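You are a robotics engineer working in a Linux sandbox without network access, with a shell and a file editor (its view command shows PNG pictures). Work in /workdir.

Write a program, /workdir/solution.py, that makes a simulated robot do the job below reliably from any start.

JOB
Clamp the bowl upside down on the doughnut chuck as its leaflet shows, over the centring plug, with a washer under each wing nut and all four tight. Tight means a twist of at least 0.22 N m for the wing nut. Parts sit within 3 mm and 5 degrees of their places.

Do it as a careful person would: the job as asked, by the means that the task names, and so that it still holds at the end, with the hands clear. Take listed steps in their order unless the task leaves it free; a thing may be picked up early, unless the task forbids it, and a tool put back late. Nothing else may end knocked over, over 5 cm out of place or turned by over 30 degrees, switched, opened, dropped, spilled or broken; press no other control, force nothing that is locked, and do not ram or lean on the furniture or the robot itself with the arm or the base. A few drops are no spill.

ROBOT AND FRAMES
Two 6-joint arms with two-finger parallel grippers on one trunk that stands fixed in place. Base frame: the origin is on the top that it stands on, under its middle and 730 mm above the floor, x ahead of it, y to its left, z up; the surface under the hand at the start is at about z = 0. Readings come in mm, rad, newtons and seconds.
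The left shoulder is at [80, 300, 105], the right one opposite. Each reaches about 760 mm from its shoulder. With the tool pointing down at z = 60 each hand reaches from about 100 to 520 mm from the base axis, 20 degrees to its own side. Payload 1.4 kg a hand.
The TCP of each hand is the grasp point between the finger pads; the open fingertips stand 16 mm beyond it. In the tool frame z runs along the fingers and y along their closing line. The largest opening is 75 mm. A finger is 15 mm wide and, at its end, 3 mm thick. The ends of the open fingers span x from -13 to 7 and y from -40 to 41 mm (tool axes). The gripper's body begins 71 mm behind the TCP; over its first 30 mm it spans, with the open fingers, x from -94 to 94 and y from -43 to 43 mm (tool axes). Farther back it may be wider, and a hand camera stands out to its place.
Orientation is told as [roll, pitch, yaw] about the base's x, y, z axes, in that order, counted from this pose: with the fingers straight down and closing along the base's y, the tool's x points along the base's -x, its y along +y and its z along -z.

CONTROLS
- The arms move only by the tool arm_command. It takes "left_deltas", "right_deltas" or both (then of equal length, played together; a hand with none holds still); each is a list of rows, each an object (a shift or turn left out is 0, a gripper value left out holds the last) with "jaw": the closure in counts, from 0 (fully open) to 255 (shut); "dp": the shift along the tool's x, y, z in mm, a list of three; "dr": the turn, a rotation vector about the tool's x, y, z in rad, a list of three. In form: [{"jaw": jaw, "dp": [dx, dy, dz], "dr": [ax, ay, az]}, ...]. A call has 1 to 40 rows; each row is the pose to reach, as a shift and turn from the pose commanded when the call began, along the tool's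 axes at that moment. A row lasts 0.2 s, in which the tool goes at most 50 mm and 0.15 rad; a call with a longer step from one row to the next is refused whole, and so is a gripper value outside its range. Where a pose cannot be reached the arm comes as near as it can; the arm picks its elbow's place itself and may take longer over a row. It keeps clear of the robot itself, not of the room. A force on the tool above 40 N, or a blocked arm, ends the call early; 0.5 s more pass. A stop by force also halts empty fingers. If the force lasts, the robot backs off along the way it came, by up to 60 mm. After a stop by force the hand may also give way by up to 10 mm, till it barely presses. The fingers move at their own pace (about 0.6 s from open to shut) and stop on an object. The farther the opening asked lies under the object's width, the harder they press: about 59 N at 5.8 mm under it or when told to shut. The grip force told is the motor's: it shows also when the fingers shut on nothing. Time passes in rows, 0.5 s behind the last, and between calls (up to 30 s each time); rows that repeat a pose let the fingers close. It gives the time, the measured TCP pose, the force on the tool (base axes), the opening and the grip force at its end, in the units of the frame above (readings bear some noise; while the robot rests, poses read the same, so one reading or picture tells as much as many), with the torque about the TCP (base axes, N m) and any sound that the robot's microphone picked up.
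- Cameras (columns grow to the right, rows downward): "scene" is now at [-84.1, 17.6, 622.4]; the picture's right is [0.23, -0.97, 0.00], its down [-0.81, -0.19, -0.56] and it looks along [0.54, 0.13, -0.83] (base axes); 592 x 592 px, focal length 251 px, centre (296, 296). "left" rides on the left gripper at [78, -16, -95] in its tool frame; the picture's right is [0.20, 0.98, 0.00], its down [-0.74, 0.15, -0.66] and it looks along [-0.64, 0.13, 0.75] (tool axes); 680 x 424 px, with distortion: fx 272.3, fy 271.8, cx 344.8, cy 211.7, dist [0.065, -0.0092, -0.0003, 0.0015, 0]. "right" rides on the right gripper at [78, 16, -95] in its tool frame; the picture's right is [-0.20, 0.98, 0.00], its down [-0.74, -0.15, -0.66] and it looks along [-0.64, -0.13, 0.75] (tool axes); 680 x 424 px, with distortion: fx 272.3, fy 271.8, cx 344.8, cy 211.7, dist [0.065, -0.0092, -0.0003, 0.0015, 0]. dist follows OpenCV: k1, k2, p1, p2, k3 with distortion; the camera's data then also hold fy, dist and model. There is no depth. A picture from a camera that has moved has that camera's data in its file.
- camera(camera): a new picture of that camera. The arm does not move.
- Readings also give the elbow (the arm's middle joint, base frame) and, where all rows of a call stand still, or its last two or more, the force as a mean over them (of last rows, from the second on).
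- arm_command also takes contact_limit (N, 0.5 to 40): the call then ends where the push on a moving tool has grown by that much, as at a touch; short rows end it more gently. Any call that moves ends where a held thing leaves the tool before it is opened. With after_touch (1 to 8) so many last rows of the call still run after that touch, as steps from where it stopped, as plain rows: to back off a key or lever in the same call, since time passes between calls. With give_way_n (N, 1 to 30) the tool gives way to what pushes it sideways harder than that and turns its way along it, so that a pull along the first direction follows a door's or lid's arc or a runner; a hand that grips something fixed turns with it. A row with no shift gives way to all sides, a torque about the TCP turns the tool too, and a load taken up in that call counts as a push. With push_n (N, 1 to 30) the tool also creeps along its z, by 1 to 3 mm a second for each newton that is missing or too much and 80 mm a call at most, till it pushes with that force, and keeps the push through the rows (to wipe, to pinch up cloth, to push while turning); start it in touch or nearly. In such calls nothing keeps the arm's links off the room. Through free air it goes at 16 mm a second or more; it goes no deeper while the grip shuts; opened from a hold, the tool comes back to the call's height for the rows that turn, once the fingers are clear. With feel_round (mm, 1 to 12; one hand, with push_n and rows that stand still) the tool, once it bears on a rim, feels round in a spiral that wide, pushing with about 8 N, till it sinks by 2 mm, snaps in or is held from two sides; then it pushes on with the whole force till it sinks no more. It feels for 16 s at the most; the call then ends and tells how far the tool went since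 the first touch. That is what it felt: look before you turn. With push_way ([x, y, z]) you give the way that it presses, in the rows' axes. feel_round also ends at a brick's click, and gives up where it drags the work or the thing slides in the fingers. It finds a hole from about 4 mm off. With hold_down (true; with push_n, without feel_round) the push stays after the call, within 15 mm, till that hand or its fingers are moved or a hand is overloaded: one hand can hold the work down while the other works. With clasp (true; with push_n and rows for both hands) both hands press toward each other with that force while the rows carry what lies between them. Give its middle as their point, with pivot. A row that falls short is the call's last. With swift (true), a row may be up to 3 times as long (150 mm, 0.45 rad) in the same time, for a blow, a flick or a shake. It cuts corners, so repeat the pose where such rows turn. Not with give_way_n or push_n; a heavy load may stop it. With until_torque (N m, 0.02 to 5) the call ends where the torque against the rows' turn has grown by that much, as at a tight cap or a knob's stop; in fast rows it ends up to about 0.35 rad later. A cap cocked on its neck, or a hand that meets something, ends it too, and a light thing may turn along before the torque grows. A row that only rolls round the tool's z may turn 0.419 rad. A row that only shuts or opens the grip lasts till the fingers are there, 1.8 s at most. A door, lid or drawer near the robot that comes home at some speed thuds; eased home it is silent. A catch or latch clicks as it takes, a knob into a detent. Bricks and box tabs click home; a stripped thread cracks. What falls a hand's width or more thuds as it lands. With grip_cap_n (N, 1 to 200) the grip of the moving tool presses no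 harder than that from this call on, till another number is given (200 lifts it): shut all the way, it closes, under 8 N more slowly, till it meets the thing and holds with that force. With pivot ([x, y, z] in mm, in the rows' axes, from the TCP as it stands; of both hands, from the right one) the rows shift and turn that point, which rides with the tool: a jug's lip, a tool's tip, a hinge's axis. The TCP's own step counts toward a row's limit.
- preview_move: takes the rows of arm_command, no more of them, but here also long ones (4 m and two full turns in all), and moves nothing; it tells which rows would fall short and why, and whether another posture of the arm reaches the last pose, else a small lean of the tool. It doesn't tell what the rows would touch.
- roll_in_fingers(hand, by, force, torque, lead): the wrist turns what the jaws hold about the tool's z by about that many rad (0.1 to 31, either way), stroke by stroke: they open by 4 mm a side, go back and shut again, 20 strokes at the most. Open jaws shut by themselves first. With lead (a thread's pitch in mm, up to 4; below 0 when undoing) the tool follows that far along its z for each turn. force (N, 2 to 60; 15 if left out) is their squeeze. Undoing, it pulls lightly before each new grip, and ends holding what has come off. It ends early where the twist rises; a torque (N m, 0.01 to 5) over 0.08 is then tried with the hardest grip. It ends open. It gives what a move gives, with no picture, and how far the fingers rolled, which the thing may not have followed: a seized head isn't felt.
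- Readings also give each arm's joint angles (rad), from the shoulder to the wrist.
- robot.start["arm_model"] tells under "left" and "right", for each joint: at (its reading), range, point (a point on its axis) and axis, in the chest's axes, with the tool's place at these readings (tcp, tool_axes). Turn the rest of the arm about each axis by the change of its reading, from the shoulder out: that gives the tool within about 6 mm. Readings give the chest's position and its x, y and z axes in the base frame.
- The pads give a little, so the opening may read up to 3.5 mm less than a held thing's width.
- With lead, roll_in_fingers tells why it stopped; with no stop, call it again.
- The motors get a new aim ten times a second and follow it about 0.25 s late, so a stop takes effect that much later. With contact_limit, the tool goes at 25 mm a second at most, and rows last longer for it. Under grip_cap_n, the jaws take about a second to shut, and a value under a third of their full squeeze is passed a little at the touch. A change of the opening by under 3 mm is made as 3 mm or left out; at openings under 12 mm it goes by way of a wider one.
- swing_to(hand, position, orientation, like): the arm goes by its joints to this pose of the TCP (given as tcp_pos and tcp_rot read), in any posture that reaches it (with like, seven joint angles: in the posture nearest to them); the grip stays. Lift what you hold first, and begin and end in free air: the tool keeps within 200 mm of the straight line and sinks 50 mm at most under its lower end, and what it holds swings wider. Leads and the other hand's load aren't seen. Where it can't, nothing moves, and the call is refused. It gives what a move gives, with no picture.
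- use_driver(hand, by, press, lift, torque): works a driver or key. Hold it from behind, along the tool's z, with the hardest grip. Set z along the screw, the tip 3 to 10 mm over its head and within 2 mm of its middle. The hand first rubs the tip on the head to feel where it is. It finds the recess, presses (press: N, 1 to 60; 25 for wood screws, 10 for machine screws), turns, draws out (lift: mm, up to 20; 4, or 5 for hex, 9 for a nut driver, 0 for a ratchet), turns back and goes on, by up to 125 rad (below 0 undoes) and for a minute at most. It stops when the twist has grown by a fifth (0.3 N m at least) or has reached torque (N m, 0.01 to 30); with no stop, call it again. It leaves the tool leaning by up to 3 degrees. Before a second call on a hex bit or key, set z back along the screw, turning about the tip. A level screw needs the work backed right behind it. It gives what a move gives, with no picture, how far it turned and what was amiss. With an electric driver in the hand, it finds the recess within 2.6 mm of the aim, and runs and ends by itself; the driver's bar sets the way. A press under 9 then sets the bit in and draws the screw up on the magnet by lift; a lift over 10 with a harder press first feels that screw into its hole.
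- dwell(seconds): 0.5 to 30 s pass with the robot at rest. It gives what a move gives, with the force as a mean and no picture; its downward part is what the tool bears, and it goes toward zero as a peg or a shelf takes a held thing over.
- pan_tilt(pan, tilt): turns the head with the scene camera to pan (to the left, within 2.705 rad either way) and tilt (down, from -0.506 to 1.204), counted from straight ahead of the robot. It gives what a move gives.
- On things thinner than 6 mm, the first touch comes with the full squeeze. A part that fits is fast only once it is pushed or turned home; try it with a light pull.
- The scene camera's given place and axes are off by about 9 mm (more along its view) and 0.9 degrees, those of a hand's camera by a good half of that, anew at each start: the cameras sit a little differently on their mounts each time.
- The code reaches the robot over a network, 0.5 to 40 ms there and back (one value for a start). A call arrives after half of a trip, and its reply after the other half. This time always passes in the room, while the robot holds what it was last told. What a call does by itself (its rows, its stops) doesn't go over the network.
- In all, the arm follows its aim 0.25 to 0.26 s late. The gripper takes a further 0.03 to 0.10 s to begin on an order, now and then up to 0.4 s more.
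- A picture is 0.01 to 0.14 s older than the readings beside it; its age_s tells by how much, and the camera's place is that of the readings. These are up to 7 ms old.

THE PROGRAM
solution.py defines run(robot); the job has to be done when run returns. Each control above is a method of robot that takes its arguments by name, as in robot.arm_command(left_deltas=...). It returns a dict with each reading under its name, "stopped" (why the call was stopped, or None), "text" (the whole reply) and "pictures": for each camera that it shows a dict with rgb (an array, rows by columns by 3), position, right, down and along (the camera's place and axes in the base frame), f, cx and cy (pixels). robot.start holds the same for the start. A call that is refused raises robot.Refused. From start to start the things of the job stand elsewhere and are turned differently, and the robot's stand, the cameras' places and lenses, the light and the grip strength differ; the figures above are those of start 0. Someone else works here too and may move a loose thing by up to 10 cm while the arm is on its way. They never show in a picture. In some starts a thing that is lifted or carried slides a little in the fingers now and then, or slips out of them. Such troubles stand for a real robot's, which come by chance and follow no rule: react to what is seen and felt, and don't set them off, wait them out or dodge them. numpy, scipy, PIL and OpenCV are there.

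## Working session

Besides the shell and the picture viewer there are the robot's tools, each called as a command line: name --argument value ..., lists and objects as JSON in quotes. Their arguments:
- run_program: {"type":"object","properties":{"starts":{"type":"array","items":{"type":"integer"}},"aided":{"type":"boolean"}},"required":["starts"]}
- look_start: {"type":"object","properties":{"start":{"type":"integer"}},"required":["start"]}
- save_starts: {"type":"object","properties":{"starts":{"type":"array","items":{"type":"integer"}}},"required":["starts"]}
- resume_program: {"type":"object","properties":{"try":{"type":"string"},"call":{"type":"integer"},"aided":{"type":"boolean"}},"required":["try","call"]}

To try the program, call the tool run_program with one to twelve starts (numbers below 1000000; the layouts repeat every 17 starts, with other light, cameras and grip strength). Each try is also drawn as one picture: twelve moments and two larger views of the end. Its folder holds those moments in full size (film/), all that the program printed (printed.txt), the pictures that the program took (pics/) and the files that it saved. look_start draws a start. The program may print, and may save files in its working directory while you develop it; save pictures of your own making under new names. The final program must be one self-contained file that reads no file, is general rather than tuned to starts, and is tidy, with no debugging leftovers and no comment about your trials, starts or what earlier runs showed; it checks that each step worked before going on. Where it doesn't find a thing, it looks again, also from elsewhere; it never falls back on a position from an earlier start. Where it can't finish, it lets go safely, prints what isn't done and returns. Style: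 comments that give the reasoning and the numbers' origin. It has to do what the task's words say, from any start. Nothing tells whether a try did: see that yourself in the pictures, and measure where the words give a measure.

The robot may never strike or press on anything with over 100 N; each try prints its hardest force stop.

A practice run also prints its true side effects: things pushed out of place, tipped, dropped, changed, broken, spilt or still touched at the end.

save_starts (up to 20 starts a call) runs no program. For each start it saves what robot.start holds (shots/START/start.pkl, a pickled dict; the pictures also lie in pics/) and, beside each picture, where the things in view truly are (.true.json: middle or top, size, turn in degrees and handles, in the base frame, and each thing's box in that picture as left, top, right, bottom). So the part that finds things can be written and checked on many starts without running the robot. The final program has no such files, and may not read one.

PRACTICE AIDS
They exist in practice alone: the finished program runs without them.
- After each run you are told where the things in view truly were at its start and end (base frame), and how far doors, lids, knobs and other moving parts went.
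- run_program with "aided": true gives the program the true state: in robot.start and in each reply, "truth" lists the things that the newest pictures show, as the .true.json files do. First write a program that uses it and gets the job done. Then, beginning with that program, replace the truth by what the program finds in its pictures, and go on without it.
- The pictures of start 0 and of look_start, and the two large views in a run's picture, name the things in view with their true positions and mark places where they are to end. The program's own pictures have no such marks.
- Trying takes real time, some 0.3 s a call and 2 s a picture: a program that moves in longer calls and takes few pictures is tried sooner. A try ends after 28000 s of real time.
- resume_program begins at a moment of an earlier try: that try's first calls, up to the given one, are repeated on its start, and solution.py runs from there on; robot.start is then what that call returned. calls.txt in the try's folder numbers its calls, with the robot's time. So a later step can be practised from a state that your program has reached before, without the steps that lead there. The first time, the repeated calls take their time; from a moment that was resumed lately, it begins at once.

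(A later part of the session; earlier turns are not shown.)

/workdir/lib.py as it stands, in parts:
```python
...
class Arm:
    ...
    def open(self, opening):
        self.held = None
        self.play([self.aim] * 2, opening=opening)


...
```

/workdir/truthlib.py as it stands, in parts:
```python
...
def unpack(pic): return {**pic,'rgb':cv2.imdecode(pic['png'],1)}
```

```bash
cd /workdir && cat src/c_space.py src/d_arm.py
```

```text
# ---------------------------------------------------------------- room to move

def obstacle(T, low, high, bore=None):
    """The box between two corners in the frame T or, given a bore, the upright tube in that box."""
    low, high = np.array(low, float), np.array(high, float)
    return inv(T @ shift(*(low + high) / 2)), (high - low) / 2, bore


def distance_to(obstacles, points):
    """Distance from each point to the nearest obstacle, negative inside."""
    nearest = np.full(points.shape[:-1], 1e3, np.float32)
    points = np.moveaxis(points, -1, 0).astype(np.float32)
    for to_local, half, bore in obstacles:
        x, y, z = np.tensordot(to_local[:3, :3].astype(np.float32), points, 1)
        x, y, z = x + float(to_local[0, 3]), y + float(to_local[1, 3]), z + float(to_local[2, 3])
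        if bore is None:
            out = [np.abs(x) - float(half[0]), np.abs(y) - float(half[1])]
        else:
            radius = np.sqrt(x * x + y * y)
            out = [np.maximum(radius - float(half[0]), (bore or -1e3) - radius)]
        out.append(np.abs(z) - float(half[2]))
        inside = np.minimum(np.maximum.reduce(out), 0)
        np.minimum(nearest, np.sqrt(sum(np.maximum(o, 0) ** 2 for o in out)) + inside, out=nearest)
    return nearest


def beads(start, end, radius):
    """Overlapping balls [x, y, z, radius] along a line."""
    count = int(np.linalg.norm(np.subtract(end, start)) / max(1.2 * radius, 3.5)) + 2
    return np.c_[np.linspace(start, end, count), np.full(count, radius)]


# The hand as the cameras show it, in the tool's frame. A finger is a wedge: its straight edge
# faces the camera, its sloping edge runs back to the gripper's body, and it thickens on the way.
TIP = 16.3
FINGER_EDGE = 5.0
FINGER_SLOPE = [(-62, -94), (-46, -88), (-41, -66), (-31, -51), (-13, -33), (TIP, -5)]
FINGER_THICKNESS = [(-55, 26), (-51, 21), (0, 6), (TIP, 3)]
CAMERA_PLACE = {"left": (78, -16, -95), "right": (78, 16, -95)}


def finger_balls():
    rows = []
    for z in (TIP - 1.6, 11, 6, 0, -8, -18, -30, -43, -56):
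        r = np.interp(z, *np.transpose(FINGER_THICKNESS)) / 2
        rows.append(beads((FINGER_EDGE - r, r, z), (np.interp(z, *np.transpose(FINGER_SLOPE)) + r, r, z), r))
    return np.vstack(rows)


FINGER_BALLS = finger_balls()
LINK_BALLS = {1: beads((0, 0, 140), (0, 0, 264), 48), 2: beads((-60, 0, 20), (-60, 0, 245), 42),
              3: beads((0, 0, 37), (0, 0, 74), 42)}


def hand_balls(side, opening):
    finger = FINGER_BALLS + [0, opening / 2, 0, 0]
    camera = np.add(CAMERA_PLACE[side], (6, 0, -7))
    body = [beads((x, -46, -74), (x, 46, -74), 15) for x in (-80, -56, -32, -8)]
    return np.vstack([finger, finger * [1, -1, 1, 1], *body, beads((-44, 0, -105), (-44, 0, -140), 33),
                      beads((0, 0, -110), camera, 13), [[*camera, 20]]])


def arm_balls(side, q, opening, load=None):
    """Centres and radii of the balls that fill an arm, its hand and what it holds."""
    F = frames(side, q)
    tool = hand_balls(side, opening)
    groups = {**LINK_BALLS, 6: tool if load is None else np.vstack([tool, load])}
    return (np.concatenate([apply(F[..., link, :, :], balls[:, :3]) for link, balls in groups.items()], axis=-2),
            np.concatenate([balls[:, 3] for balls in groups.values()]))


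def connect(start, goal, free, rng):
    """Corners of a way through joint space: direct if it is free, else by two random trees."""
    def reach(a, b):
        way = np.linspace(a, b, int(np.abs(b - a).max() / 0.04) + 2)
        ok = free(way)
        return way[-1] if ok.all() else way[max(np.argmin(ok) - 2, 0)]

    def linked(a, b):
        return np.allclose(reach(a, b), b)

    if linked(start, goal):
        return [start, goal]
    trees = [[[start]], [[goal]]]
    for attempt in range(400):
        # Drawing the upper arm back lifts the hand, so the samples lean that way.
        target = start + rng.random() * (goal - start) + rng.normal(0, 0.15 + attempt / 300, 6) - [0, 0.25, 0.1, 0, 0, 0]
        target = np.clip(target, LOWEST + 0.1, HIGHEST - 0.1)
        ends = []
        for tree in (trees if attempt % 2 else trees[::-1]):
            branch = min(tree, key=lambda b: np.linalg.norm(b[-1] - target))
            ends.append(reach(branch[-1], target))
            tree.append(branch + [ends[-1]])
            target = ends[-1]
        if np.allclose(*ends):
            corners, way = trees[0][-1] + trees[1][-1][-2::-1], [start]
            at = 0
            while at < len(corners) - 1:
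                at = next((k for k in range(len(corners) - 1, at + 1, -1) if linked(corners[at], corners[k])), at + 1)
                way.append(corners[at])
            return way
    raise Setback("no free way for the arm")


# ---------------------------------------------------------------- the arms

# The servos act like springs (N m per rad: torque read over distance from the command), and a
# joint comes to rest about DRAG short of its command.
STIFFNESS = np.array([80.0, 80, 80, 10, 10, 10])
DRAG = np.array([3, 6, 7, 4.5, 4.5, 4.5]) * 1e-3
OPEN = 75.0

# What is fitted anew for each arm at each start: where it lies in the list, guess and spread.
OFFSETS, SAG, SLACK, BASE, MOUNT = slice(0, 6), slice(6, 10), 10, slice(11, 14), slice(14, 20)
ARM_GUESS = np.r_[np.zeros(6), 6e-4, 6e-4, 0.009, 0.014, -0.002, np.zeros(9)]
ARM_SPREAD = np.r_[np.full(6, 0.04), 5e-4, 5e-4, 0.004, 0.005, 0.001, 2, 2, 1.5, 2, 2, 4, np.full(3, 0.007)]


def joint_errors(side, errors, q, slack):
    """True joint angles less the read ones."""
    out = errors[..., OFFSETS] + np.zeros(np.shape(q))
    out[..., 1:5] += errors[..., SAG] * weight_torque(side, q)[..., 1:5]
    out[..., 0] += errors[..., SLACK] * slack
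    return out


def true_tool(side, errors, q, slack):
    base = errors[..., BASE]
    return shift(base[..., 0], base[..., 1], base[..., 2]) @ forward(side, q + joint_errors(side, errors, q, slack))


class Arm:
    """One arm: its readings, its fitted errors, and moves in true coordinates."""

    def __init__(self, robot, side):
        self.robot, self.side = robot, side
        self.errors = ARM_GUESS.copy()
        self.slack = 0.0          # which side of its backlash the first joint lies on, -1 to 1
        self.opening = OPEN       # as last asked for
        self.held = None          # the thing in the fingers ...
        self.hold = None          # ... and its pose in the tool's frame
        self.read(robot.start)
        self.aim = self.q.copy()  # the posture last commanded

    def read(self, reply):
        """Take in a reply. Angles read in steps of 0.1 degree, the TCP finer, so they are merged."""
        side = self.side
        a = np.array(reply[side + "_joint angles"], float)
        mirror = -1 if side == "left" else 1
        q = np.array([mirror * a[0], a[1], a[3], a[4], mirror * (a[5] - np.pi / 2), mirror * a[6]])
        told = shift(*reply[side + "_tcp_pos"])
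        told[:3, :3] = Rotation.from_euler("xyz", reply[side + "_tcp_rot"]).as_matrix() @ np.diag([-1.0, 1, -1])
        weight = 1 / np.repeat([0.04, 6e-4], 3)
        J = jacobian(side, q) * weight[:, None]
        self.q = q + np.linalg.solve(J.T @ J + np.eye(6) / 8e-4 ** 2, J.T @ (gap(forward(side, q), told) * weight))
        self.width = reply[side + "_gripper_width"]
        self.squeeze = reply[side + "_finger_force"]

    @property
    def pose(self):
        return true_tool(self.side, self.errors, self.q, self.slack)

    def posture(self, T):
        """The readings at which the tool is truly at T."""
        q = inverse(self.side, shift(*-self.errors[BASE]) @ T)
        return q - joint_errors(self.side, self.errors, q, 0)

    def true_joints(self, q):
        return q + joint_errors(self.side, self.errors, q, 0)

    def strain(self, q, force=(0, 0, 0), point=(0, 0, 0), torque=(0, 0, 0)):
        """How far the command must lead to carry the load and to exert a force and torque."""
        need = jacobian(self.side, q, point).T @ np.r_[np.multiply(force, 1e-3), torque]
        if self.held is not None:
            need += jacobian(self.side, q, place(self.hold))[Z] * 9.81e-3 * self.held.kind.mass
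        return need / STIFFNESS

    def exerted(self, point=(0, 0, 0)):
        """Force at a point of the tool, and torque about the upright, that explain the joints' lag."""
        lag = self.aim - self.q - self.strain(self.q)
        J = jacobian(self.side, self.q, point)[[0, 1, 2, 5]].T * [1e-3, 1e-3, 1e-3, 1]
        return np.linalg.lstsq(J / (STIFFNESS * DRAG)[:, None], lag / DRAG, rcond=None)[0]

    def play(self, postures, opening=None, pace=1.0, **options):
        """Command postures one after the other, in as many rows and calls as the limits ask for."""
        rows, at = [], self.aim
        for q in np.clip(postures, LOWEST + 0.005, HIGHEST - 0.005):
            for count in itertools.count(1):
                way = np.linspace(at, q, count + 1)
                T = forward(self.side, way)
                steps = np.linalg.norm(step_of(inv(T[:-1]) @ T[1:]).reshape(-1, 2, 3), axis=2)
                if (steps < np.multiply(pace, (46, 0.14))).all():
                    break
            rows.extend(way[1:])
            at = q
        for first in range(0, len(rows), 40):
            part = np.array(rows[first:first + 40])
            steps = step_of(inv(forward(self.side, self.aim)) @ forward(self.side, part))
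            deltas = [{"dp": s[:3].tolist(), "dr": s[3:].tolist()} for s in steps]
            if opening is not None:
                deltas[0]["jaw"] = int(round(255 * (1 - opening / OPEN)))
                self.opening = opening
            before = self.q
            reply = self.robot.arm_command(**{self.side + "_deltas": deltas}, **options)
            self.read(reply)
            self.aim = part[-1]
            trail = self.q[0] - np.r_[before[0], part[:, 0]]
            far = trail[np.abs(trail) > 0.015]
            self.slack = np.sign(far[-1]) if far.size else np.clip(self.slack + trail[0] / 0.002, -1, 1)
            if reply["stopped"] or "out of reach" in reply["text"]:
                self.aim = self.q.copy()
                raise Setback(f"the {self.side} arm stopped short ({reply['stopped'] or 'out of reach'})")

    def follow(self, postures, force=(0, 0, 0), point=(0, 0, 0), **options):
        """Go through postures, leading each joint by its drag and its load."""
        postures = np.atleast_2d(postures)
        if np.isnan(postures).any():
            raise Setback(f"out of the {self.side} arm's reach")
        aims, at = [], self.q
        for q in postures:
            aims.append(q + DRAG * np.clip((q - at) / 0.004, -1, 1) + self.strain(q, force, point))
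            at = q
        self.play(aims, **options)

    def glide(self, T, stride=10.0, **options):
        """Go straight to T, so many mm a row."""
        step = step_of(inv(self.pose) @ T)
        count = int(max(np.linalg.norm(step[:3]) / stride, np.linalg.norm(step[3:]) / 0.12)) + 1
        self.follow(self.posture(between(self.pose, T, count)), **options)

    def settle(self, T, point=(0, 0, 0), within=0.6, height=1.2, angle=0.015, tries=12):
        """Bring a point of the tool to its place in T, in free air. Returns the miss in mm.

        The joints stick and then slip by about 5 mrad, so small corrections cannot be shared out
        among all six. Each try moves only the set of joints that promises the smallest miss.
        """
        weight = 1 / np.array([within, within, height, angle, angle, angle])
        extra = np.zeros(6)
        for attempt in range(tries + 1):
            q = self.q
            miss = gap(self.pose @ shift(*point), T @ shift(*point)) * weight
            if attempt == tries or (np.linalg.norm(miss[:3]) < 1 and np.linalg.norm(miss[3:]) < 1.5):
                return np.linalg.norm(miss[:2]) * within
            J, options = jacobian(self.side, q, point) * weight[:, None], []
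            for chosen in list(itertools.product((False, True), repeat=6))[1:]:
                move = np.linalg.lstsq(J * chosen, miss, rcond=None)[0]
                move = np.sign(move) * np.maximum(np.abs(move), 0.0035) * chosen
                options.append((np.sum((miss - J @ move) ** 2) + np.sum((0.0015 * J * chosen) ** 2), move))
            move = min(options, key=lambda o: o[0])[1]
            extra = np.where(move * extra > 0, extra, 0)
            self.play([q + move + 0.8 * DRAG * np.sign(move) + extra + self.strain(q)])
            extra = np.where(np.abs(self.q - q) > 0.002, 0, extra + 0.002 * np.sign(move))

    def shut(self, force):
        """Close on what is between the fingers; a capped grip takes about a second."""
        self.play([self.aim] * 6, opening=0, grip_cap_n=force)
        return self.width

    def open(self, opening):
        self.held = None
        self.play([self.aim] * 2, opening=opening)
```

```bash
cd /workdir && cat src/e_parts.py src/f_bench.py truthlib.py solution.py build.py
```

```text
# ---------------------------------------------------------------- the things of the job

class Kind:
    """What a thing looks like and how much room it takes, in its own frame (z up from its foot)."""

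    def __init__(self, name, shape, solids, turns=0, mass=0.0, width=0.0, squeeze=0.0):
        self.name, self.shape, self.solids = name, shape, solids
        self.turns = turns      # how often it looks the same in a full turn; 0 for a round thing
        self.mass = mass        # kg, from the arm's sag
        self.width = width      # what the fingers read when they hold it
        self.squeeze = squeeze  # grip force


# All measures were taken from pictures of the hand cameras.
CHUCK_TOP, STUD_TOP, RING_SEAT, RING_THICKNESS, WASHER_THICKNESS = 48.0, 103.0, 80.0, 12.0, 2.0
STUDS = [(80 * np.cos(a), 80 * np.sin(a), 0) for a in np.arange(45, 360, 90) * DEG]  # in order round the chuck
PEGS = [(x, -24, 0) for x in (-84, -28, 28, 84)]
PEG_SHOULDER = 18.0
WING = [(7.5, 1.7), (11.7, 3.3), (16.4, 7.8), (18.5, 11.7), (19.3, 15), (17.9, 18.2), (14.1, 19.5), (10.2, 16), (6.4, 9.8)]
WING_TIP = 15.0  # height of the nut's widest place
PITCH = 1.25     # M8


def drum(radius, bottom, top, bore=0.0, at=(0, 0, 0)):
    return np.add(at, (-radius, -radius, bottom)), np.add(at, (radius, radius, top)), bore


def crate(low, high):
    return np.array(low, float), np.array(high, float), None


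CHUCK = Kind("chuck",
             Shape(rod(95, 30, CHUCK_TOP, 48), rod(4.8, CHUCK_TOP, 58, 12),
                   *[lathe([(0, CHUCK_TOP), (4, CHUCK_TOP), (4, STUD_TOP - 0.7), (3.3, STUD_TOP), (0, STUD_TOP)], 12, at)
                     for at in STUDS]),
             [drum(95, 0, CHUCK_TOP)] + [drum(4, 0, STUD_TOP, at=at) for at in STUDS], turns=4)
PLUG = Kind("plug", Shape(lathe([(0, 0), (53.5, 0), (53.5, 5), (51, 8), (15.5, 8), (15.5, 25), (0, 25)], 36)),
            [drum(53.5, 0, 8), drum(15.5, 0, 25)], mass=0.06, width=31, squeeze=40)
BOWL = Kind("bowl", Shape(lathe([(0, 0), (61.5, 0), (60.4, 10), (57.5, 20), (52.3, 29), (44.7, 37), (32, 43), (22, 45),
                                 (24.5, 56), (0, 56)], 36)),
            [drum(61.5, 0, 18), drum(56, 0, 29), drum(48, 0, 37), drum(38, 0, 43), drum(24.5, 0, 56)],
            mass=0.1, width=47.5, squeeze=45)
# The ring's holes and its cork lining count only as lines on its top.
RING = Kind("ring", Shape(lathe([(47, 0), (95, 0), (95, 12), (47, 12)], 48), lathe([(44.5, 0), (47, 0), (47, 12), (44.5, 12)], 32),
                          *[rod(5.3, 11, 12.02, 12, at) for at in STUDS]),
            [drum(95, 0, RING_THICKNESS, bore=44.5)], turns=4, mass=0.17, width=49.8, squeeze=55)
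WASHER = Kind("washer", Shape(lathe([(4.5, 0), (11.8, 0), (11.8, 2), (4.5, 2)], 24)), [drum(11.8, 0, 2)],
              mass=0.006, width=22.9, squeeze=20)
NUT = Kind("wing nut", Shape(lathe([(4.3, 0), (8, 0), (6.5, 10), (4.3, 10)], 16),
                             *[hull([(way * x, y, z) for x, z in WING for y in (-1.3, 1.3)]) for way in (1, -1)]),
           [drum(8, 0, 10), crate((-19.3, -1.3, 4), (19.3, 1.3, 19.5))], turns=2, mass=0.012, width=37.8, squeeze=25)
BOARD = Kind("peg board", Shape(brick((-110, -46, 0), (110, 46, 7)),
                                *[lathe([(0, 7), (5.3, 7), (5.3, 18), (3, 18), (3, 22), (0, 22)], 12, at) for at in PEGS]),
             [crate((-110, -46, 0), (110, 46, 7))] + [drum(5.3, 0, 22, at=at) for at in PEGS], turns=1)
REST = Kind("ring rest", Shape(brick((-85, -41, 0), (85, -29, 16)), brick((-85, 29, 0), (85, 41, 16)), brick((-6, -29, 0), (6, 29, 14))),
            [crate((-85, -41, 0), (85, 41, 16))], turns=2)
# The leaflet stands like a roof, its printed side toward -y.
LEAFLET = Kind("leaflet", Shape(hull([(x, y, z) for x in (-210, 210) for y, z in ((-96, 0), (0, 265), (96, 0))])),
               [crate((-210, -96 + 96 * z / 265, z), (210, 96, z + 26.5)) for z in np.arange(10) * 26.5], turns=1)


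# ---------------------------------------------------------------- the bench and the ways over it

PARKED = np.array([0, -0.6, 1.3, 1.3, 0, 0])  # upright over its own foot: it hides least and blocks nothing
FURNITURE = [obstacle(shift(), (-2000, -2000, -100), (2000, 2000, 0)),        # the top
             obstacle(shift(), *drum(55, 0, 75)),                             # the head's foot ...
             obstacle(shift(), (-160, -45, 0), (32, 45, 720)),                # ... and mast
             *[obstacle(T, *drum(50, -105, 35)) for T in SHOULDER.values()]]  # the arms' feet
ARM_BOXES = [(1, (-48, -48, 0), (48, 48, 310)), (2, (-105, -42, -40), (0, 42, 290)), (6, (-96, -62, -250), (100, 62, 17))]


class Thing:
    def __init__(self, kind, pose):
        self.kind, self.pose = kind, pose
        self.site = None    # its entry in the calibration while it has not been touched
        self.done = False   # where the job wants it

    def obstacles(self):
        return [obstacle(self.pose, *solid) for solid in self.kind.solids]


def balls_of(kind, hold):
    """Balls in the tool's frame that fill a held thing."""
    radius = 3.0 if kind.shape.radius < 30 else 6.0
    cells = np.unique(np.round(kind.shape.corners / radius / 1.5), axis=0, return_index=True)[1]
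    corners = kind.shape.corners[cells]
    inward = np.clip(kind.shape.middle - corners, -radius, radius)
    return np.c_[apply(hold, corners + inward * [0.5, 0.5, 1]), np.full(len(corners), radius)]


class Bench:
    """Where things are thought to be, and moves that keep clear of them."""

    def __init__(self, robot):
        self.arms = {side: Arm(robot, side) for side in SHOULDER}
        self.things = []
        self.walls = []
        self.rng = np.random.default_rng(0)

    def all_of(self, kind):
        return [thing for thing in self.things if thing.kind is kind]

    def other(self, arm):
        return self.arms["right" if arm.side == "left" else "left"]

    def obstacles(self, without=(), top=True):
        held = [arm.held for arm in self.arms.values()]
        return FURNITURE[0 if top else 1:] + self.walls + [
            o for thing in self.things if thing not in without and thing not in held for o in thing.obstacles()]

    def clearance(self, arm, q, opening, obstacles, load=None):
        centres, radii = arm_balls(arm.side, arm.true_joints(q), opening, load)
        return (distance_to(obstacles, centres) - radii).min(axis=-1)

    def travel(self, arm, goal, opening=None, margin=22.0):
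        """Go to a posture by a free way. The other arm is parked first."""
        if goal is not PARKED:
            self.park(self.other(arm))
        F = frames(self.other(arm).side, self.other(arm).q)
        obstacles = self.obstacles() + [obstacle(F[link], low, high) for link, low, high in ARM_BOXES]
        load = None if arm.held is None else balls_of(arm.held.kind, arm.hold)
        width = max(arm.width, opening or 0)
        ends = np.array([arm.q, goal])
        room = self.clearance(arm, ends, width, obstacles, load)

        def free(way):
            # An end may lie closer to something than the margin; the way then has to gain room from it.
            from_ends = np.linalg.norm(way[:, None] - ends, axis=2)
            needed = np.minimum(margin, (room - 1 + 40 * from_ends).min(axis=1))
            return self.clearance(arm, way, width, obstacles, load) > needed

        way = connect(arm.q, goal, free, self.rng)
        arm.follow(way[1:], opening=opening, pace=1.0 if arm.held is None else 0.6)

    def park(self, arm):
        if np.abs(arm.q - PARKED).max() > 0.1:
            self.travel(arm, PARKED, margin=30)

    def viewpoints(self, arm, target, distance, margin):
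        """Postures from which the hand's camera has a free view of a point, past its fingers."""
        n, rng = 600, self.rng
        T = pointing(heading(target - place(SHOULDER[arm.side])) + rng.uniform(-1.7, 1.7, n),
                     rng.uniform(-10, 70, n) * DEG, rng.uniform(-30, 30, n) * DEG)
        # The fingertips show 35 degrees off the tool's z and the picture ends at 3 degrees.
        sight = unit(np.c_[-np.tan(rng.uniform(15, 25, n) * DEG), rng.uniform(-0.2, 0.2, n), np.ones(n)])
        sight = (T[:, :3, :3] @ sight[..., None])[..., 0]
        eye = target - sight * rng.uniform(*distance, n)[:, None]
        T[:, :3, 3] = eye - T[:, :3, :3] @ CAMERA_PLACE[arm.side]
        q = arm.posture(T)
        good = (room_left(q) > 0.08) & (sight[:, Z] < -0.5) & (q[:, 2] < 2.8)
        q, eye, sight, obstacles = q[good], eye[good], sight[good], self.obstacles()
        line = np.linspace(eye, target - 60 * sight, 15)
        return q[(self.clearance(arm, q, OPEN, obstacles) > margin) & (distance_to(obstacles, line).min(axis=0) > 0)]
from lib import *
import layouts,pickle
KINDS={'centring plug':(PLUG,12.5),'turned bowl':(BOWL,28),'plywood clamp ring':(RING,6),'steel washer':(WASHER,1),'wing nut':(NUT,10),'long peg board':(BOARD,11),'chuck leaflet':(LEAFLET,133),'ring rest':(REST,8)}
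def tpose(t):
    k,h=KINDS[t['name']]
    return shift(*t['centre'])@rot(Z,t['yaw']*DEG)@rot(X,(t['tilt'] if k is NUT else 0)*DEG)@shift(0,0,-h)
def tthings(T): return [Thing(KINDS[t['name']][0],tpose(t)) for t in T if t['name'] in KINDS]
def pack(pic): return {**{k:v for k,v in pic.items() if k!='rgb'},'png':cv2.imencode('.png',pic['rgb'])[1]}
def unpack(pic): return {**pic,'rgb':cv2.imdecode(pic['png'],1)}
import sys,os; sys.path.insert(0,'/workdir')
from truthlib import *
def run(robot):
    start=int(os.getcwd().split('start')[-1]); b=Bench(robot); log=[]
    def shot(cam,tag=''):
        r=robot.camera(camera=cam); a=b.arms.get(cam)
        log.append(dict(cam=cam,tag=tag,pic=pack(r['pictures'][cam]),truth=r['truth'],slack=a and a.slack,width=a and a.width,q=a and a.q)); return r['truth']
    for a in b.arms.values(): a.follow([np.r_[a.q[0],PARKED[1:]],PARKED])
    T=list(layouts.things(start%17))
    for pan in (0.45,-0.45):
        robot.pan_tilt(pan=pan,tilt=0.95)
        for t in shot('scene'):
            if not any(u['name']==t['name'] and np.linalg.norm(np.subtract(u['centre'],t['centre']))<8 for u in T): T.append(t)
    b.things=tthings(T)+[Thing(CHUCK,shift(*layouts.CH[start%17])@rot(Z,a)) for a in (0,np.pi/4)]
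    lf=b.all_of(LEAFLET)[0]; b.walls=[obstacle(shift(*place(lf.pose))@rot(Z,np.round(heading(lf.pose[:3,0])/(np.pi/4))*np.pi/4),(-2000,110,0),(2000,400,1500))]
    try:
        for side,a in b.arms.items():
            d=lambda t:np.linalg.norm((place(t.pose)-place(SHOULDER[side]))[:2]); done=[]
            big=sorted([t for t in b.things[:-1] if t.kind in (CHUCK,PLUG,BOWL,RING,BOARD)],key=d)[:3]
            mine=[t for t in b.all_of(NUT) if d(t)<=np.linalg.norm((place(t.pose)-place(SHOULDER[b.other(a).side]))[:2])]
            for i,t in enumerate([big[k] for k in (0,0,1,1,2,0,1)]+mine):
                for far in (1,1.4,2):
                    Q=b.viewpoints(a,apply(t.pose,[t.kind.shape.middle])[0],np.multiply((190,230) if t.kind is NUT else (230,320),far),50)
                    if len(Q)>5: break
                else: continue
                q=Q[np.argmax(np.linalg.norm(Q[:,None]-np.array(done),axis=2).min(1))] if done and t.kind is not NUT else Q[np.argmin(np.abs(Q[:,4:]).sum(1))]
                b.travel(a,q,opening=30 if i==1 else 75 if i<7 else 54,margin=50); done.append(q); shot(side,t.kind.name)
    finally: pickle.dump(dict(start={k:v for k,v in robot.start.items() if k!='pictures'},pics={c:pack(p) for c,p in robot.start['pictures'].items()},log=log,truth=T),open(f'/workdir/data/s{start}.pkl','wb'))
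import glob,sys
src=''.join(open(f).read() for f in sorted(glob.glob('/workdir/src/*.py')))
open('/workdir/lib.py','w').write(src)
if 'final' in sys.argv: open('/workdir/solution.py','w').write(src)
```

run_program --starts '[26,27,28,29,30,31,32,33]' --aided true

```text
start 26: the program ran to its end; ended at 78 s after 43 calls; force stops 0; side effects: none; picture: runs/018_start26/film.png
truly, at the start (base frame, mm): centring plug middle [196.0, -159.0, 13.0], turned -64.0 degrees; turned bowl middle [384.0, -306.0, 28.0], turned -95.0 degrees; plywood clamp ring middle [515.0, 316.0, 21.0], turned -172.0 degrees; steel washer middle [293.0, 296.0, 19.0], turned -107.0 degrees; steel washer middle [276.0, 242.0, 19.0], turned -107.0 degrees; steel washer middle [260.0, 189.0, 19.0], turned -107.0 degrees; steel washer middle [244.0, 135.0, 19.0], turned -107.0 degrees; wing nut middle [172.0, 207.0, 6.0], turned 5.0 degrees; wing nut middle [556.0, 133.0, 6.0], turned 102.0 degrees; wing nut middle [320.0, -11.0, 6.0], turned 27.0 degrees; ring rest middle [480.0, 271.0, 8.0], turned -116.0 degrees; long peg board middle [291.0, 209.0, 11.0], turned -107.0 degrees; chuck leaflet middle [611.0, -212.0, 133.0], turned -95.0 degrees; turned spindle middle [413.0, -700.0, 21.0], turned -90.0 degrees; acorn finial middle [267.0, -686.0, 13.0], turned -90.0 degrees
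truly, at the end (base frame, mm): centring plug middle [196.0, -159.0, 13.0], turned -64.0 degrees; turned bowl middle [384.0, -306.0, 28.0], turned -95.0 degrees; plywood clamp ring middle [515.0, 316.0, 21.0], turned -172.0 degrees; steel washer middle [293.0, 296.0, 19.0], turned -107.0 degrees; steel washer middle [276.0, 242.0, 19.0], turned -107.0 degrees; steel washer middle [260.0, 189.0, 19.0], turned -107.0 degrees; steel washer middle [244.0, 135.0, 19.0], turned -107.0 degrees; wing nut middle [172.0, 207.0, 6.0], turned 5.0 degrees; wing nut middle [225.0, 453.0, 6.0], turned 165.0 degrees; wing nut middle [556.0, 133.0, 6.0], turned 102.0 degrees; wing nut middle [320.0, -11.0, 6.0], turned 27.0 degrees; long peg board middle [291.0, 209.0, 11.0], turned -107.0 degrees; chuck leaflet middle [611.0, -212.0, 133.0], turned -95.0 degrees

start 27: the program ran to its end; ended at 76 s after 43 calls; force stops 0; side effects: none; picture: runs/018_start27/film.png
truly, at the start (base frame, mm): centring plug middle [153.0, -88.0, 13.0], turned -59.0 degrees; turned bowl middle [311.0, -406.0, 28.0], turned 10.0 degrees; plywood clamp ring middle [561.0, 319.0, 16.0], turned 178.0 degrees; steel washer middle [269.0, 390.0, 19.0], turned -97.0 degrees; steel washer middle [263.0, 335.0, 19.0], turned -97.0 degrees; steel washer middle [256.0, 279.0, 19.0], turned -97.0 degrees; steel washer middle [250.0, 223.0, 19.0], turned -97.0 degrees; wing nut middle [233.0, 458.0, 6.0], turned -46.0 degrees; wing nut middle [283.0, 461.0, 6.0], turned 114.0 degrees; wing nut middle [172.0, 224.0, 6.0], turned -38.0 degrees; wing nut middle [530.0, 135.0, 6.0], turned 174.0 degrees; chuck leaflet middle [575.0, -366.0, 133.0], turned -79.0 degrees; long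 peg board middle [283.0, 304.0, 11.0], turned -97.0 degrees; turned spindle middle [413.0, -700.0, 21.0], turned -90.0 degrees; acorn finial middle [267.0, -686.0, 13.0], turned -90.0 degrees
truly, at the end (base frame, mm): centring plug middle [153.0, -88.0, 13.0], turned -59.0 degrees; turned bowl middle [311.0, -406.0, 28.0], turned 10.0 degrees; plywood clamp ring middle [561.0, 319.0, 16.0], turned 178.0 degrees; steel washer middle [269.0, 390.0, 19.0], turned -97.0 degrees; steel washer middle [263.0, 335.0, 19.0], turned -97.0 degrees; steel washer middle [256.0, 279.0, 19.0], turned -97.0 degrees; steel washer middle [250.0, 223.0, 19.0], turned -97.0 degrees; wing nut middle [233.0, 458.0, 6.0], turned -46.0 degrees; wing nut middle [283.0, 461.0, 6.0], turned 114.0 degrees; wing nut middle [172.0, 224.0, 6.0], turned -38.0 degrees; wing nut middle [530.0, 135.0, 6.0], turned 174.0 degrees; chuck leaflet middle [575.0, -366.0, 133.0], turned -79.0 degrees; acorn finial middle [267.0, -686.0, 13.0], turned -90.0 degrees; turned spindle middle [413.0, -700.0, 21.0], turned -90.0 degrees; acorn finial middle [255.0, -744.0, 13.0], turned -90.0 degrees; long peg board middle [283.0, 304.0, 11.0], turned -97.0 degrees

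start 28: the program ran to its end; ended at 77 s after 39 calls; force stops 0; side effects: none; picture: runs/018_start28/film.png
truly, at the start (base frame, mm): centring plug middle [109.0, -577.0, 13.0], turned 112.0 degrees; turned bowl middle [365.0, -604.0, 28.0], turned -82.0 degrees; plywood clamp ring middle [481.0, 235.0, 18.0], turned 156.0 degrees; steel washer middle [98.0, 162.0, 19.0], turned -58.0 degrees; steel washer middle [128.0, 115.0, 19.0], turned -58.0 degrees; steel washer middle [158.0, 68.0, 19.0], turned -58.0 degrees; steel washer middle [188.0, 20.0, 19.0], turned -58.0 degrees; wing nut middle [159.0, -138.0, 6.0], turned -45.0 degrees; wing nut middle [217.0, -179.0, 6.0], turned -70.0 degrees; wing nut middle [218.0, -94.0, 6.0], turned 118.0 degrees; wing nut middle [443.0, -107.0, 6.0], turned -161.0 degrees; ring rest middle [468.0, 129.0, 8.0], turned -96.0 degrees; chuck leaflet middle [584.0, -510.0, 133.0], turned -90.0 degrees; long peg board middle [163.0, 104.0, 11.0], turned -58.0 degrees
truly, at the end (base frame, mm): centring plug middle [109.0, -577.0, 13.0], turned 112.0 degrees; turned bowl middle [365.0, -604.0, 28.0], turned -82.0 degrees; plywood clamp ring middle [573.0, 261.0, 15.0], turned 164.0 degrees; steel washer middle [98.0, 162.0, 19.0], turned -58.0 degrees; steel washer middle [128.0, 115.0, 19.0], turned -58.0 degrees; steel washer middle [158.0, 68.0, 19.0], turned -58.0 degrees; steel washer middle [188.0, 20.0, 19.0], turned -58.0 degrees; wing nut middle [159.0, -138.0, 6.0], turned -45.0 degrees; wing nut middle [217.0, -179.0, 6.0], turned -70.0 degrees; wing nut middle [218.0, -94.0, 6.0], turned 118.0 degrees; wing nut middle [443.0, -107.0, 6.0], turned -161.0 degrees; ring rest middle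 [469.0, 129.0, 8.0], turned -97.0 degrees; long peg board middle [163.0, 104.0, 11.0], turned -58.0 degrees; chuck leaflet middle [584.0, -510.0, 133.0], turned -90.0 degrees

start 29: the program ran to its end; ended at 69 s after 43 calls; force stops 0; side effects: none; picture: runs/018_start29/film.png
truly, at the start (base frame, mm): centring plug middle [256.0, -329.0, 13.0], turned -101.0 degrees; turned bowl middle [418.0, -280.0, 28.0], turned -83.0 degrees; plywood clamp ring middle [506.0, 214.0, 22.0], turned -126.0 degrees; steel washer middle [268.0, 420.0, 19.0], turned -86.0 degrees; steel washer middle [271.0, 364.0, 19.0], turned -86.0 degrees; steel washer middle [275.0, 308.0, 19.0], turned -86.0 degrees; steel washer middle [279.0, 253.0, 19.0], turned -86.0 degrees; wing nut middle [160.0, 138.0, 6.0], turned -58.0 degrees; wing nut middle [336.0, 301.0, 13.0], turned 45.0 degrees; wing nut middle [159.0, 18.0, 6.0], turned 4.0 degrees; ring rest middle [484.0, 243.0, 8.0], turned -59.0 degrees; long peg board middle [297.0, 338.0, 11.0], turned -86.0 degrees; chuck leaflet middle [621.0, -247.0, 133.0], turned -89.0 degrees; turned spindle middle [413.0, -700.0, 21.0], turned -90.0 degrees; acorn finial middle [267.0, -686.0, 13.0], turned -90.0 degrees
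truly, at the end (base frame, mm): centring plug middle [256.0, -329.0, 13.0], turned -101.0 degrees; turned bowl middle [418.0, -280.0, 28.0], turned -83.0 degrees; plywood clamp ring middle [506.0, 214.0, 22.0], turned -126.0 degrees; steel washer middle [268.0, 420.0, 19.0], turned -86.0 degrees; steel washer middle [271.0, 364.0, 19.0], turned -86.0 degrees; steel washer middle [275.0, 308.0, 19.0], turned -86.0 degrees; steel washer middle [279.0, 253.0, 19.0], turned -86.0 degrees; wing nut middle [160.0, 138.0, 6.0], turned -58.0 degrees; wing nut middle [336.0, 301.0, 13.0], turned 45.0 degrees; wing nut middle [187.0, 380.0, 6.0], turned 117.0 degrees; wing nut middle [159.0, 18.0, 6.0], turned 4.0 degrees; chuck leaflet middle [621.0, -247.0, 133.0], turned -89.0 degrees; long peg board middle [297.0, 338.0, 11.0], turned -86.0 degrees

start 30: the program ran to its end; ended at 59 s after 37 calls; force stops 0; side effects: none; picture: runs/018_start30/film.png
truly, at the start (base frame, mm): centring plug middle [391.0, -522.0, 13.0], turned -48.0 degrees; turned bowl middle [740.0, -466.0, 28.0], turned 37.0 degrees; plywood clamp ring middle [399.0, 88.0, 6.0], turned -56.0 degrees; steel washer middle [47.0, -152.0, 19.0], turned -21.0 degrees; steel washer middle [99.0, -172.0, 19.0], turned -21.0 degrees; steel washer middle [152.0, -192.0, 19.0], turned -21.0 degrees; steel washer middle [204.0, -212.0, 19.0], turned -21.0 degrees; wing nut middle [309.0, -45.0, 6.0], turned -10.0 degrees; wing nut middle [178.0, 22.0, 6.0], turned 162.0 degrees; wing nut middle [462.0, -105.0, 6.0], turned -178.0 degrees; wing nut middle [289.0, -112.0, 6.0], turned 39.0 degrees; ring rest middle [238.0, 201.0, 8.0], turned -60.0 degrees; long peg board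 middle [134.0, -159.0, 11.0], turned -21.0 degrees; chuck leaflet middle [773.0, -160.0, 133.0], turned -45.0 degrees
truly, at the end (base frame, mm): centring plug middle [391.0, -522.0, 13.0], turned -48.0 degrees; turned bowl middle [740.0, -466.0, 28.0], turned 37.0 degrees; plywood clamp ring middle [399.0, 88.0, 6.0], turned -56.0 degrees; steel washer middle [47.0, -152.0, 19.0], turned -21.0 degrees; steel washer middle [99.0, -172.0, 19.0], turned -21.0 degrees; steel washer middle [152.0, -192.0, 19.0], turned -21.0 degrees; steel washer middle [204.0, -212.0, 19.0], turned -21.0 degrees; wing nut middle [309.0, -45.0, 6.0], turned -10.0 degrees; wing nut middle [178.0, 22.0, 6.0], turned 162.0 degrees; wing nut middle [462.0, -105.0, 6.0], turned -178.0 degrees; wing nut middle [289.0, -112.0, 6.0], turned 39.0 degrees; long peg board middle [134.0, -159.0, 11.0], turned -21.0 degrees; ring rest middle [238.0, 201.0, 8.0], turned -60.0 degrees

start 31: the program ran to its end; ended at 57 s after 37 calls; force stops 0; side effects: none; picture: runs/018_start31/film.png
truly, at the start (base frame, mm): centring plug middle [135.0, -448.0, 13.0], turned 165.0 degrees; turned bowl middle [316.0, -623.0, 28.0], turned 99.0 degrees; plywood clamp ring middle [303.0, -194.0, 6.0], turned 39.0 degrees; steel washer middle [170.0, 182.0, 19.0], turned -96.0 degrees; steel washer middle [164.0, 126.0, 19.0], turned -96.0 degrees; steel washer middle [158.0, 71.0, 19.0], turned -96.0 degrees; steel washer middle [152.0, 15.0, 19.0], turned -96.0 degrees; wing nut middle [319.0, -19.0, 6.0], turned 106.0 degrees; wing nut middle [302.0, 239.0, 6.0], turned 35.0 degrees; wing nut middle [307.0, 155.0, 6.0], turned -55.0 degrees; wing nut middle [481.0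, 73.0, 6.0], turned -131.0 degrees; ring rest middle [405.0, 100.0, 8.0], turned -90.0 degrees; chuck leaflet middle [577.0, -514.0, 133.0], turned -91.0 degrees; long peg board middle [185.0, 96.0, 11.0], turned -96.0 degrees
truly, at the end (base frame, mm): centring plug middle [135.0, -448.0, 13.0], turned 165.0 degrees; plywood clamp ring middle [303.0, -194.0, 6.0], turned 39.0 degrees; steel washer middle [170.0, 182.0, 19.0], turned -96.0 degrees; steel washer middle [164.0, 126.0, 19.0], turned -96.0 degrees; steel washer middle [158.0, 71.0, 19.0], turned -96.0 degrees; steel washer middle [152.0, 15.0, 19.0], turned -96.0 degrees; wing nut middle [319.0, -19.0, 6.0], turned 106.0 degrees; wing nut middle [302.0, 239.0, 6.0], turned 35.0 degrees; wing nut middle [307.0, 155.0, 6.0], turned -55.0 degrees; wing nut middle [481.0, 73.0, 6.0], turned -131.0 degrees; long peg board middle [185.0, 96.0, 11.0], turned -96.0 degrees; ring rest middle [405.0, 100.0, 8.0], turned -90.0 degrees

start 32: the program ran to its end; ended at 66 s after 43 calls; force stops 0; side effects: none; picture: runs/018_start32/film.png
truly, at the start (base frame, mm): centring plug middle [603.0, -106.0, 13.0], turned 6.0 degrees; turned bowl middle [796.0, 123.0, 28.0], turned -153.0 degrees; plywood clamp ring middle [413.0, 339.0, 15.0], turned 2.0 degrees; steel washer middle [100.0, -48.0, 19.0], turned -2.0 degrees; steel washer middle [156.0, -50.0, 19.0], turned -2.0 degrees; steel washer middle [212.0, -52.0, 19.0], turned -2.0 degrees; steel washer middle [268.0, -55.0, 19.0], turned -2.0 degrees; wing nut middle [334.0, -51.0, 6.0], turned 118.0 degrees; wing nut middle [262.0, -131.0, 6.0], turned 136.0 degrees; wing nut middle [393.0, -29.0, 6.0], turned -153.0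 degrees; wing nut middle [125.0, 64.0, 6.0], turned 37.0 degrees; ring rest middle [278.0, 259.0, 8.0], turned -7.0 degrees; long peg board middle [185.0, -27.0, 11.0], turned -2.0 degrees; chuck leaflet middle [760.0, 334.0, 133.0], turned 0.0 degrees
truly, at the end (base frame, mm): centring plug middle [603.0, -106.0, 13.0], turned 6.0 degrees; turned bowl middle [796.0, 123.0, 28.0], turned -153.0 degrees; plywood clamp ring middle [413.0, 339.0, 15.0], turned 2.0 degrees; steel washer middle [100.0, -48.0, 19.0], turned -2.0 degrees; steel washer middle [156.0, -50.0, 19.0], turned -2.0 degrees; steel washer middle [212.0, -52.0, 19.0], turned -2.0 degrees; steel washer middle [268.0, -55.0, 19.0], turned -2.0 degrees; wing nut middle [334.0, -51.0, 6.0], turned 118.0 degrees; wing nut middle [262.0, -131.0, 6.0], turned 136.0 degrees; wing nut middle [393.0, -29.0, 6.0], turned -153.0 degrees; wing nut middle [125.0, 64.0, 6.0], turned 37.0 degrees; long peg board middle [185.0, -27.0, 11.0], turned -2.0 degrees; ring rest middle [278.0, 259.0, 8.0], turned -7.0 degrees

start 33: the program ran to its end; ended at 61 s after 39 calls; force stops 0; side effects: none; picture: runs/018_start33/film.png
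truly, at the start (base frame, mm): centring plug middle [96.0, -453.0, 13.0], turned -72.0 degrees; turned bowl middle [352.0, -608.0, 28.0], turned -104.0 degrees; plywood clamp ring middle [594.0, -106.0, 6.0], turned 54.0 degrees; steel washer middle [204.0, 122.0, 19.0], turned -129.0 degrees; steel washer middle [169.0, 79.0, 19.0], turned -129.0 degrees; steel washer middle [134.0, 35.0, 19.0], turned -129.0 degrees; steel washer middle [98.0, -9.0, 19.0], turned -129.0 degrees; wing nut middle [301.0, -113.0, 6.0], turned -53.0 degrees; wing nut middle [92.0, -159.0, 6.0], turned -110.0 degrees; wing nut middle [203.0, -180.0, 6.0], turned -163.0 degrees; wing nut middle [344.0, -249.0, 6.0], turned 90.0 degrees; chuck leaflet middle [566.0, -519.0, 133.0], turned -91.0 degrees; ring rest middle [565.0, 91.0, 8.0], turned -107.0 degrees; long peg board middle [170.0, 42.0, 11.0], turned -129.0 degrees
truly, at the end (base frame, mm): centring plug middle [96.0, -453.0, 13.0], turned -72.0 degrees; turned bowl middle [352.0, -608.0, 28.0], turned -104.0 degrees; plywood clamp ring middle [594.0, -106.0, 6.0], turned 54.0 degrees; steel washer middle [204.0, 122.0, 19.0], turned -129.0 degrees; steel washer middle [169.0, 79.0, 19.0], turned -129.0 degrees; steel washer middle [134.0, 35.0, 19.0], turned -129.0 degrees; steel washer middle [98.0, -9.0, 19.0], turned -129.0 degrees; wing nut middle [301.0, -113.0, 6.0], turned -53.0 degrees; wing nut middle [92.0, -159.0, 6.0], turned -110.0 degrees; wing nut middle [203.0, -180.0, 6.0], turned -163.0 degrees; wing nut middle [344.0, -249.0, 6.0], turned 90.0 degrees; long peg board middle [170.0, 42.0, 11.0], turned -129.0 degrees; chuck leaflet middle [566.0, -519.0, 133.0], turned -91.0 degrees; ring rest middle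 [565.0, 91.0, 8.0], turned -107.0 degrees
```

```bash
cd /workdir && cat > dm.py <<'EOF'
# montage of a data file
import sys; from truthlib import *
s=int(sys.argv[1]); D=pickle.load(open(f'data/s{s}.pkl','rb'))
L=[l for l in D['log'] if l['cam']!='scene']
ims=[]
for i,l in enumerate(L):
    im=unpack(l['pic'])['rgb'][::-1,::-1,::-1].copy(); im=cv2.resize(im,None,fx=.62,fy=.62,interpolation=cv2.INTER_AREA)
    cv2.putText(im,f"{i+2} {l['cam']} {l['tag']}",(4,14),0,.45,(0,0,255),1); ims.append(im)
while len(ims)%4: ims.append(0*ims[0])
cv2.imwrite('view/dm.png',np.vstack([np.hstack(ims[i:i+4]) for i in range(0,len(ims),4)]))
EOF
python3 dm.py 20; cat mont.py; cat geo.py | head -120; cat dev.py | head -40
```

```text
import sys,cv2,numpy as np
# usage: mont.py out cols scale rot files...   (file may be path:x0,y0,x1,y1)
out,cols,sc,rot=sys.argv[1],int(sys.argv[2]),float(sys.argv[3]),int(sys.argv[4])
ims=[]
for f in sys.argv[5:]:
    c=None
    if ':' in f: f,c=f.split(':'); c=[int(v) for v in c.split(',')]
    im=cv2.imread(f)
    if c: im=im[c[1]:c[3],c[0]:c[2]]
    if rot and 'scene' not in f: im=im[::-1,::-1]
    im=cv2.resize(np.ascontiguousarray(im),None,fx=sc,fy=sc,interpolation=cv2.INTER_CUBIC if sc>1 else cv2.INTER_AREA)
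    cv2.putText(im,f.split('/')[-1][:-4],(3,12),0,0.42,(0,255,255),1)
    ims.append(im)
H=max(i.shape[0] for i in ims);W=max(i.shape[1] for i in ims)
ims=[cv2.copyMakeBorder(i,0,H-i.shape[0],0,W-i.shape[1],0) for i in ims]
while len(ims)%cols: ims.append(np.zeros_like(ims[0]))
cv2.imwrite(out,np.vstack([np.hstack(ims[i:i+cols]) for i in range(0,len(ims),cols)]))
import numpy as np, cv2
from kin import *
def unit(v): v=np.asarray(v,float); return v/np.maximum(np.linalg.norm(v,axis=-1,keepdims=True),1e-12)
def lathe(profile,n,at=(0,0,0)):
    a=np.arange(n)*2*np.pi/n
    V=np.array([[r*np.cos(t),r*np.sin(t),z] for r,z in profile for t in a])+at
    i=np.arange(n);j=(i+1)%n;m=len(profile);F=[]
    for k in range(m):
        l=(k+1)%m
        F+=[np.c_[k*n+i,k*n+j,l*n+j],np.c_[k*n+i,l*n+j,l*n+i]]
    return V,np.vstack(F)
def hull(P):
    from scipy.spatial import ConvexHull
    P=np.array(P,float);H=ConvexHull(P);F=H.simplices.copy()
    flip=np.einsum('ij,ij->i',np.cross(P[F[:,1]]-P[F[:,0]],P[F[:,2]]-P[F[:,0]]),H.equations[:,:3])<0
    F[flip]=F[flip][:,::-1];return P,F
class Shape:
    def __init__(s,*parts):
        off=np.cumsum([0]+[len(p[0]) for p in parts])
        s.V=np.vstack([p[0] for p in parts]);s.F=np.vstack([p[1]+o for p,o in zip(parts,off)])
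        T=s.V[s.F];s.N=unit(np.cross(T[:,1]-T[:,0],T[:,2]-T[:,0]))
        e=np.sort(s.F[:,[0,1,1,2,2,0]].reshape(-1,2),1);o=np.lexsort(e.T)
        s.E=e[o[::2]];s.EF=(o//3).reshape(-1,2)
        s.crease=(s.N[s.EF[:,0]]*s.N[s.EF[:,1]]).sum(1)<0.8
    def contour(s,eye,spacing):
        front=((eye-s.V[s.F[:,0]])*s.N).sum(1)>0
        f=front[s.EF];sil=f[:,0]!=f[:,1];keep=sil|(s.crease&f[:,0])
        E=s.E[keep];a,b=s.V[E[:,0]],s.V[E[:,1]]
        ln=np.linalg.norm(unit(a-eye)-unit(b-eye),axis=1);c=np.cumsum(ln)
        u=np.arange(spacing/2,c[-1],spacing);k=np.searchsorted(c,u);t=1-(c[k]-u)/ln[k]
        return E[k],t,sil[keep][k]
    def occ(s,eye,P,slack=1.0):
        T=s.V[s.F[((eye-s.V[s.F[:,0]])*s.N).sum(1)>0]]-eye
        d=P-eye
        ins=np.ones((len(P),len(T)),bool)
        for k in range(3): ins&=d@np.cross(T[:,k],T[:,(k+1)%3]).T<0
        i,j=np.nonzero(ins);n=np.cross(T[j,1]-T[j,0],T[j,2]-T[j,0])
        t=(n*T[j,0]).sum(1)/(n*d[i]).sum(1)
        out=np.zeros(len(P),bool);out[i[(1-t)*np.linalg.norm(d[i],axis=1)>slack]]=True
        return out
def project(pic,C,R,P):
    c=(P-C)@R;z=np.maximum(c[:,2],1);x,y=c[:,0]/z,c[:,1]/z
    k1,k2,p1,p2,k3=pic.get('dist',[0]*5);r2=np.minimum(x*x+y*y,3.5);g=1+r2*(k1+r2*(k2+r2*k3))
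    return np.c_[pic['f']*(x*g+2*p1*x*y+p2*(r2+2*x*x))+pic['cx'],pic.get('fy',pic['f'])*(y*g+p1*(r2+2*y*y)+2*p2*x*y)+pic['cy']]
def lab(bgr): return cv2.GaussianBlur(cv2.cvtColor(bgr.astype(np.float32)/255,cv2.COLOR_BGR2Lab),(0,0),0.6)*np.float32([1,1.5,1.5])
def edges(img,uv,nrm,R):
    s=np.arange(-R-1,R+1.01,0.5);tg=nrm[:,::-1]*[1,-1];prof=0
    for t in (-1.2,0,1.2):
        q=(uv[:,None]+s[None,:,None]*nrm[:,None]+t*tg[:,None]).astype(np.float32)
        prof=prof+cv2.remap(img,q[...,0],q[...,1],cv2.INTER_CUBIC,borderMode=cv2.BORDER_REPLICATE)/3
    g=np.linalg.norm(prof[:,2:]-prof[:,:-2],axis=2);s=s[1:-1]
    pk=(g[:,1:-1]>g[:,:-2])&(g[:,1:-1]>=g[:,2:])
    sc=np.where(pk,np.sqrt(g[:,1:-1])*np.exp(-0.5*(s[1:-1]/(0.7*R))**2),0);k=sc.argmax(1)+1;i=np.arange(len(uv))
    a,b,c=g[i,k-1],g[i,k],g[i,k+1]
    return s[k]+0.25*(a-c)/np.minimum(a-2*b+c,-1e-6),np.where(sc.max(1)>0,b,0)
import pickle, numpy as np
from kin import *
class Dev:
    def __init__(s,robot):
        s.robot=robot; s.r=robot.start; s.log=[]; s.n=0
        s.cmd={h:(np.array(s.r[h+'_tcp_pos']),R_of(s.r[h+'_tcp_rot'])) for h in BASE}
    def call(s,name,**k):
        r=getattr(s.robot,name)(**k); s.n+=1
        if 'left_tcp_pos' in r: s.r=r
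        rec={a:b for a,b in r.items() if a!='pictures'}
        rec['pics']={c:{a:b for a,b in p.items() if a!='rgb'} for c,p in r.get('pictures',{}).items()}
        s.log.append(dict(n=s.n,name=name,args=k,r=rec,cmd=dict(s.cmd),last={a:b for a,b in s.r.items() if a not in('pictures','truth')}))
        return r
    def save(s): pickle.dump(s.log,open('log.pkl','wb'))
    def q(s,h): return canon(h,s.r[h+'_joint angles'])
    def pose(s,h): return np.array(s.r[h+'_tcp_pos']),R_of(s.r[h+'_tcp_rot'])
    def swing(s,h,p,R):
        s.cmd[h]=(np.array(p,float),R)
        return s.call('swing_to',hand=h,position=[float(v) for v in p],orientation=[float(v) for v in Rot.from_matrix(R@R0).as_euler('xyz')])
    def path(s,h,poses,jaw=None,**k):
        r=None
        for i in range(0,len(poses),40):
            p0,Ra=s.cmd[h]
            rows=[{'dp':[float(v) for v in Ra.T@(p-p0)],'dr':[float(v) for v in Rot.from_matrix(Ra.T@R).as_rotvec()]} for p,R in poses[i:i+40]]
            if jaw is not None: rows[0]['jaw']=jaw
            s.cmd[h]=poses[i:i+40][-1]
            r=s.call('arm_command',**{h+'_deltas':rows},**k)
            if r['stopped'] or 'out of reach' in r['text']: print('!!',r['stopped'],extra(r)); break
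        return r
    def line(s,h,p,R=None,jaw=None,step=35,hold=0,**k):
        p0,Ra=s.cmd[h]; R=Ra if R is None else R; p=np.array(p,float)
        dr=Rot.from_matrix(Ra.T@R).as_rotvec()
        n=int(max(np.linalg.norm(p-p0)/step,np.linalg.norm(dr)/0.12))+1
        return s.path(h,[(p0+(p-p0)*i/n,Ra@Rot.from_rotvec(dr*i/n).as_matrix()) for i in range(1,n+1)]+[(p,R)]*hold,jaw,**k)
    def joint(s,h,q,jaw=None,hold=0,**k):
        q0=ik(h,*s.cmd[h]); n=1
        while True:
            P=[fk(h,q0+(q-q0)*i/n) for i in range(n+1)]
            if all(np.linalg.norm(a[0]-b[0])<40 and Rot.from_matrix(a[1].T@b[1]).magnitude()<0.13 for a,b in zip(P,P[1:])): break
            n+=1
```

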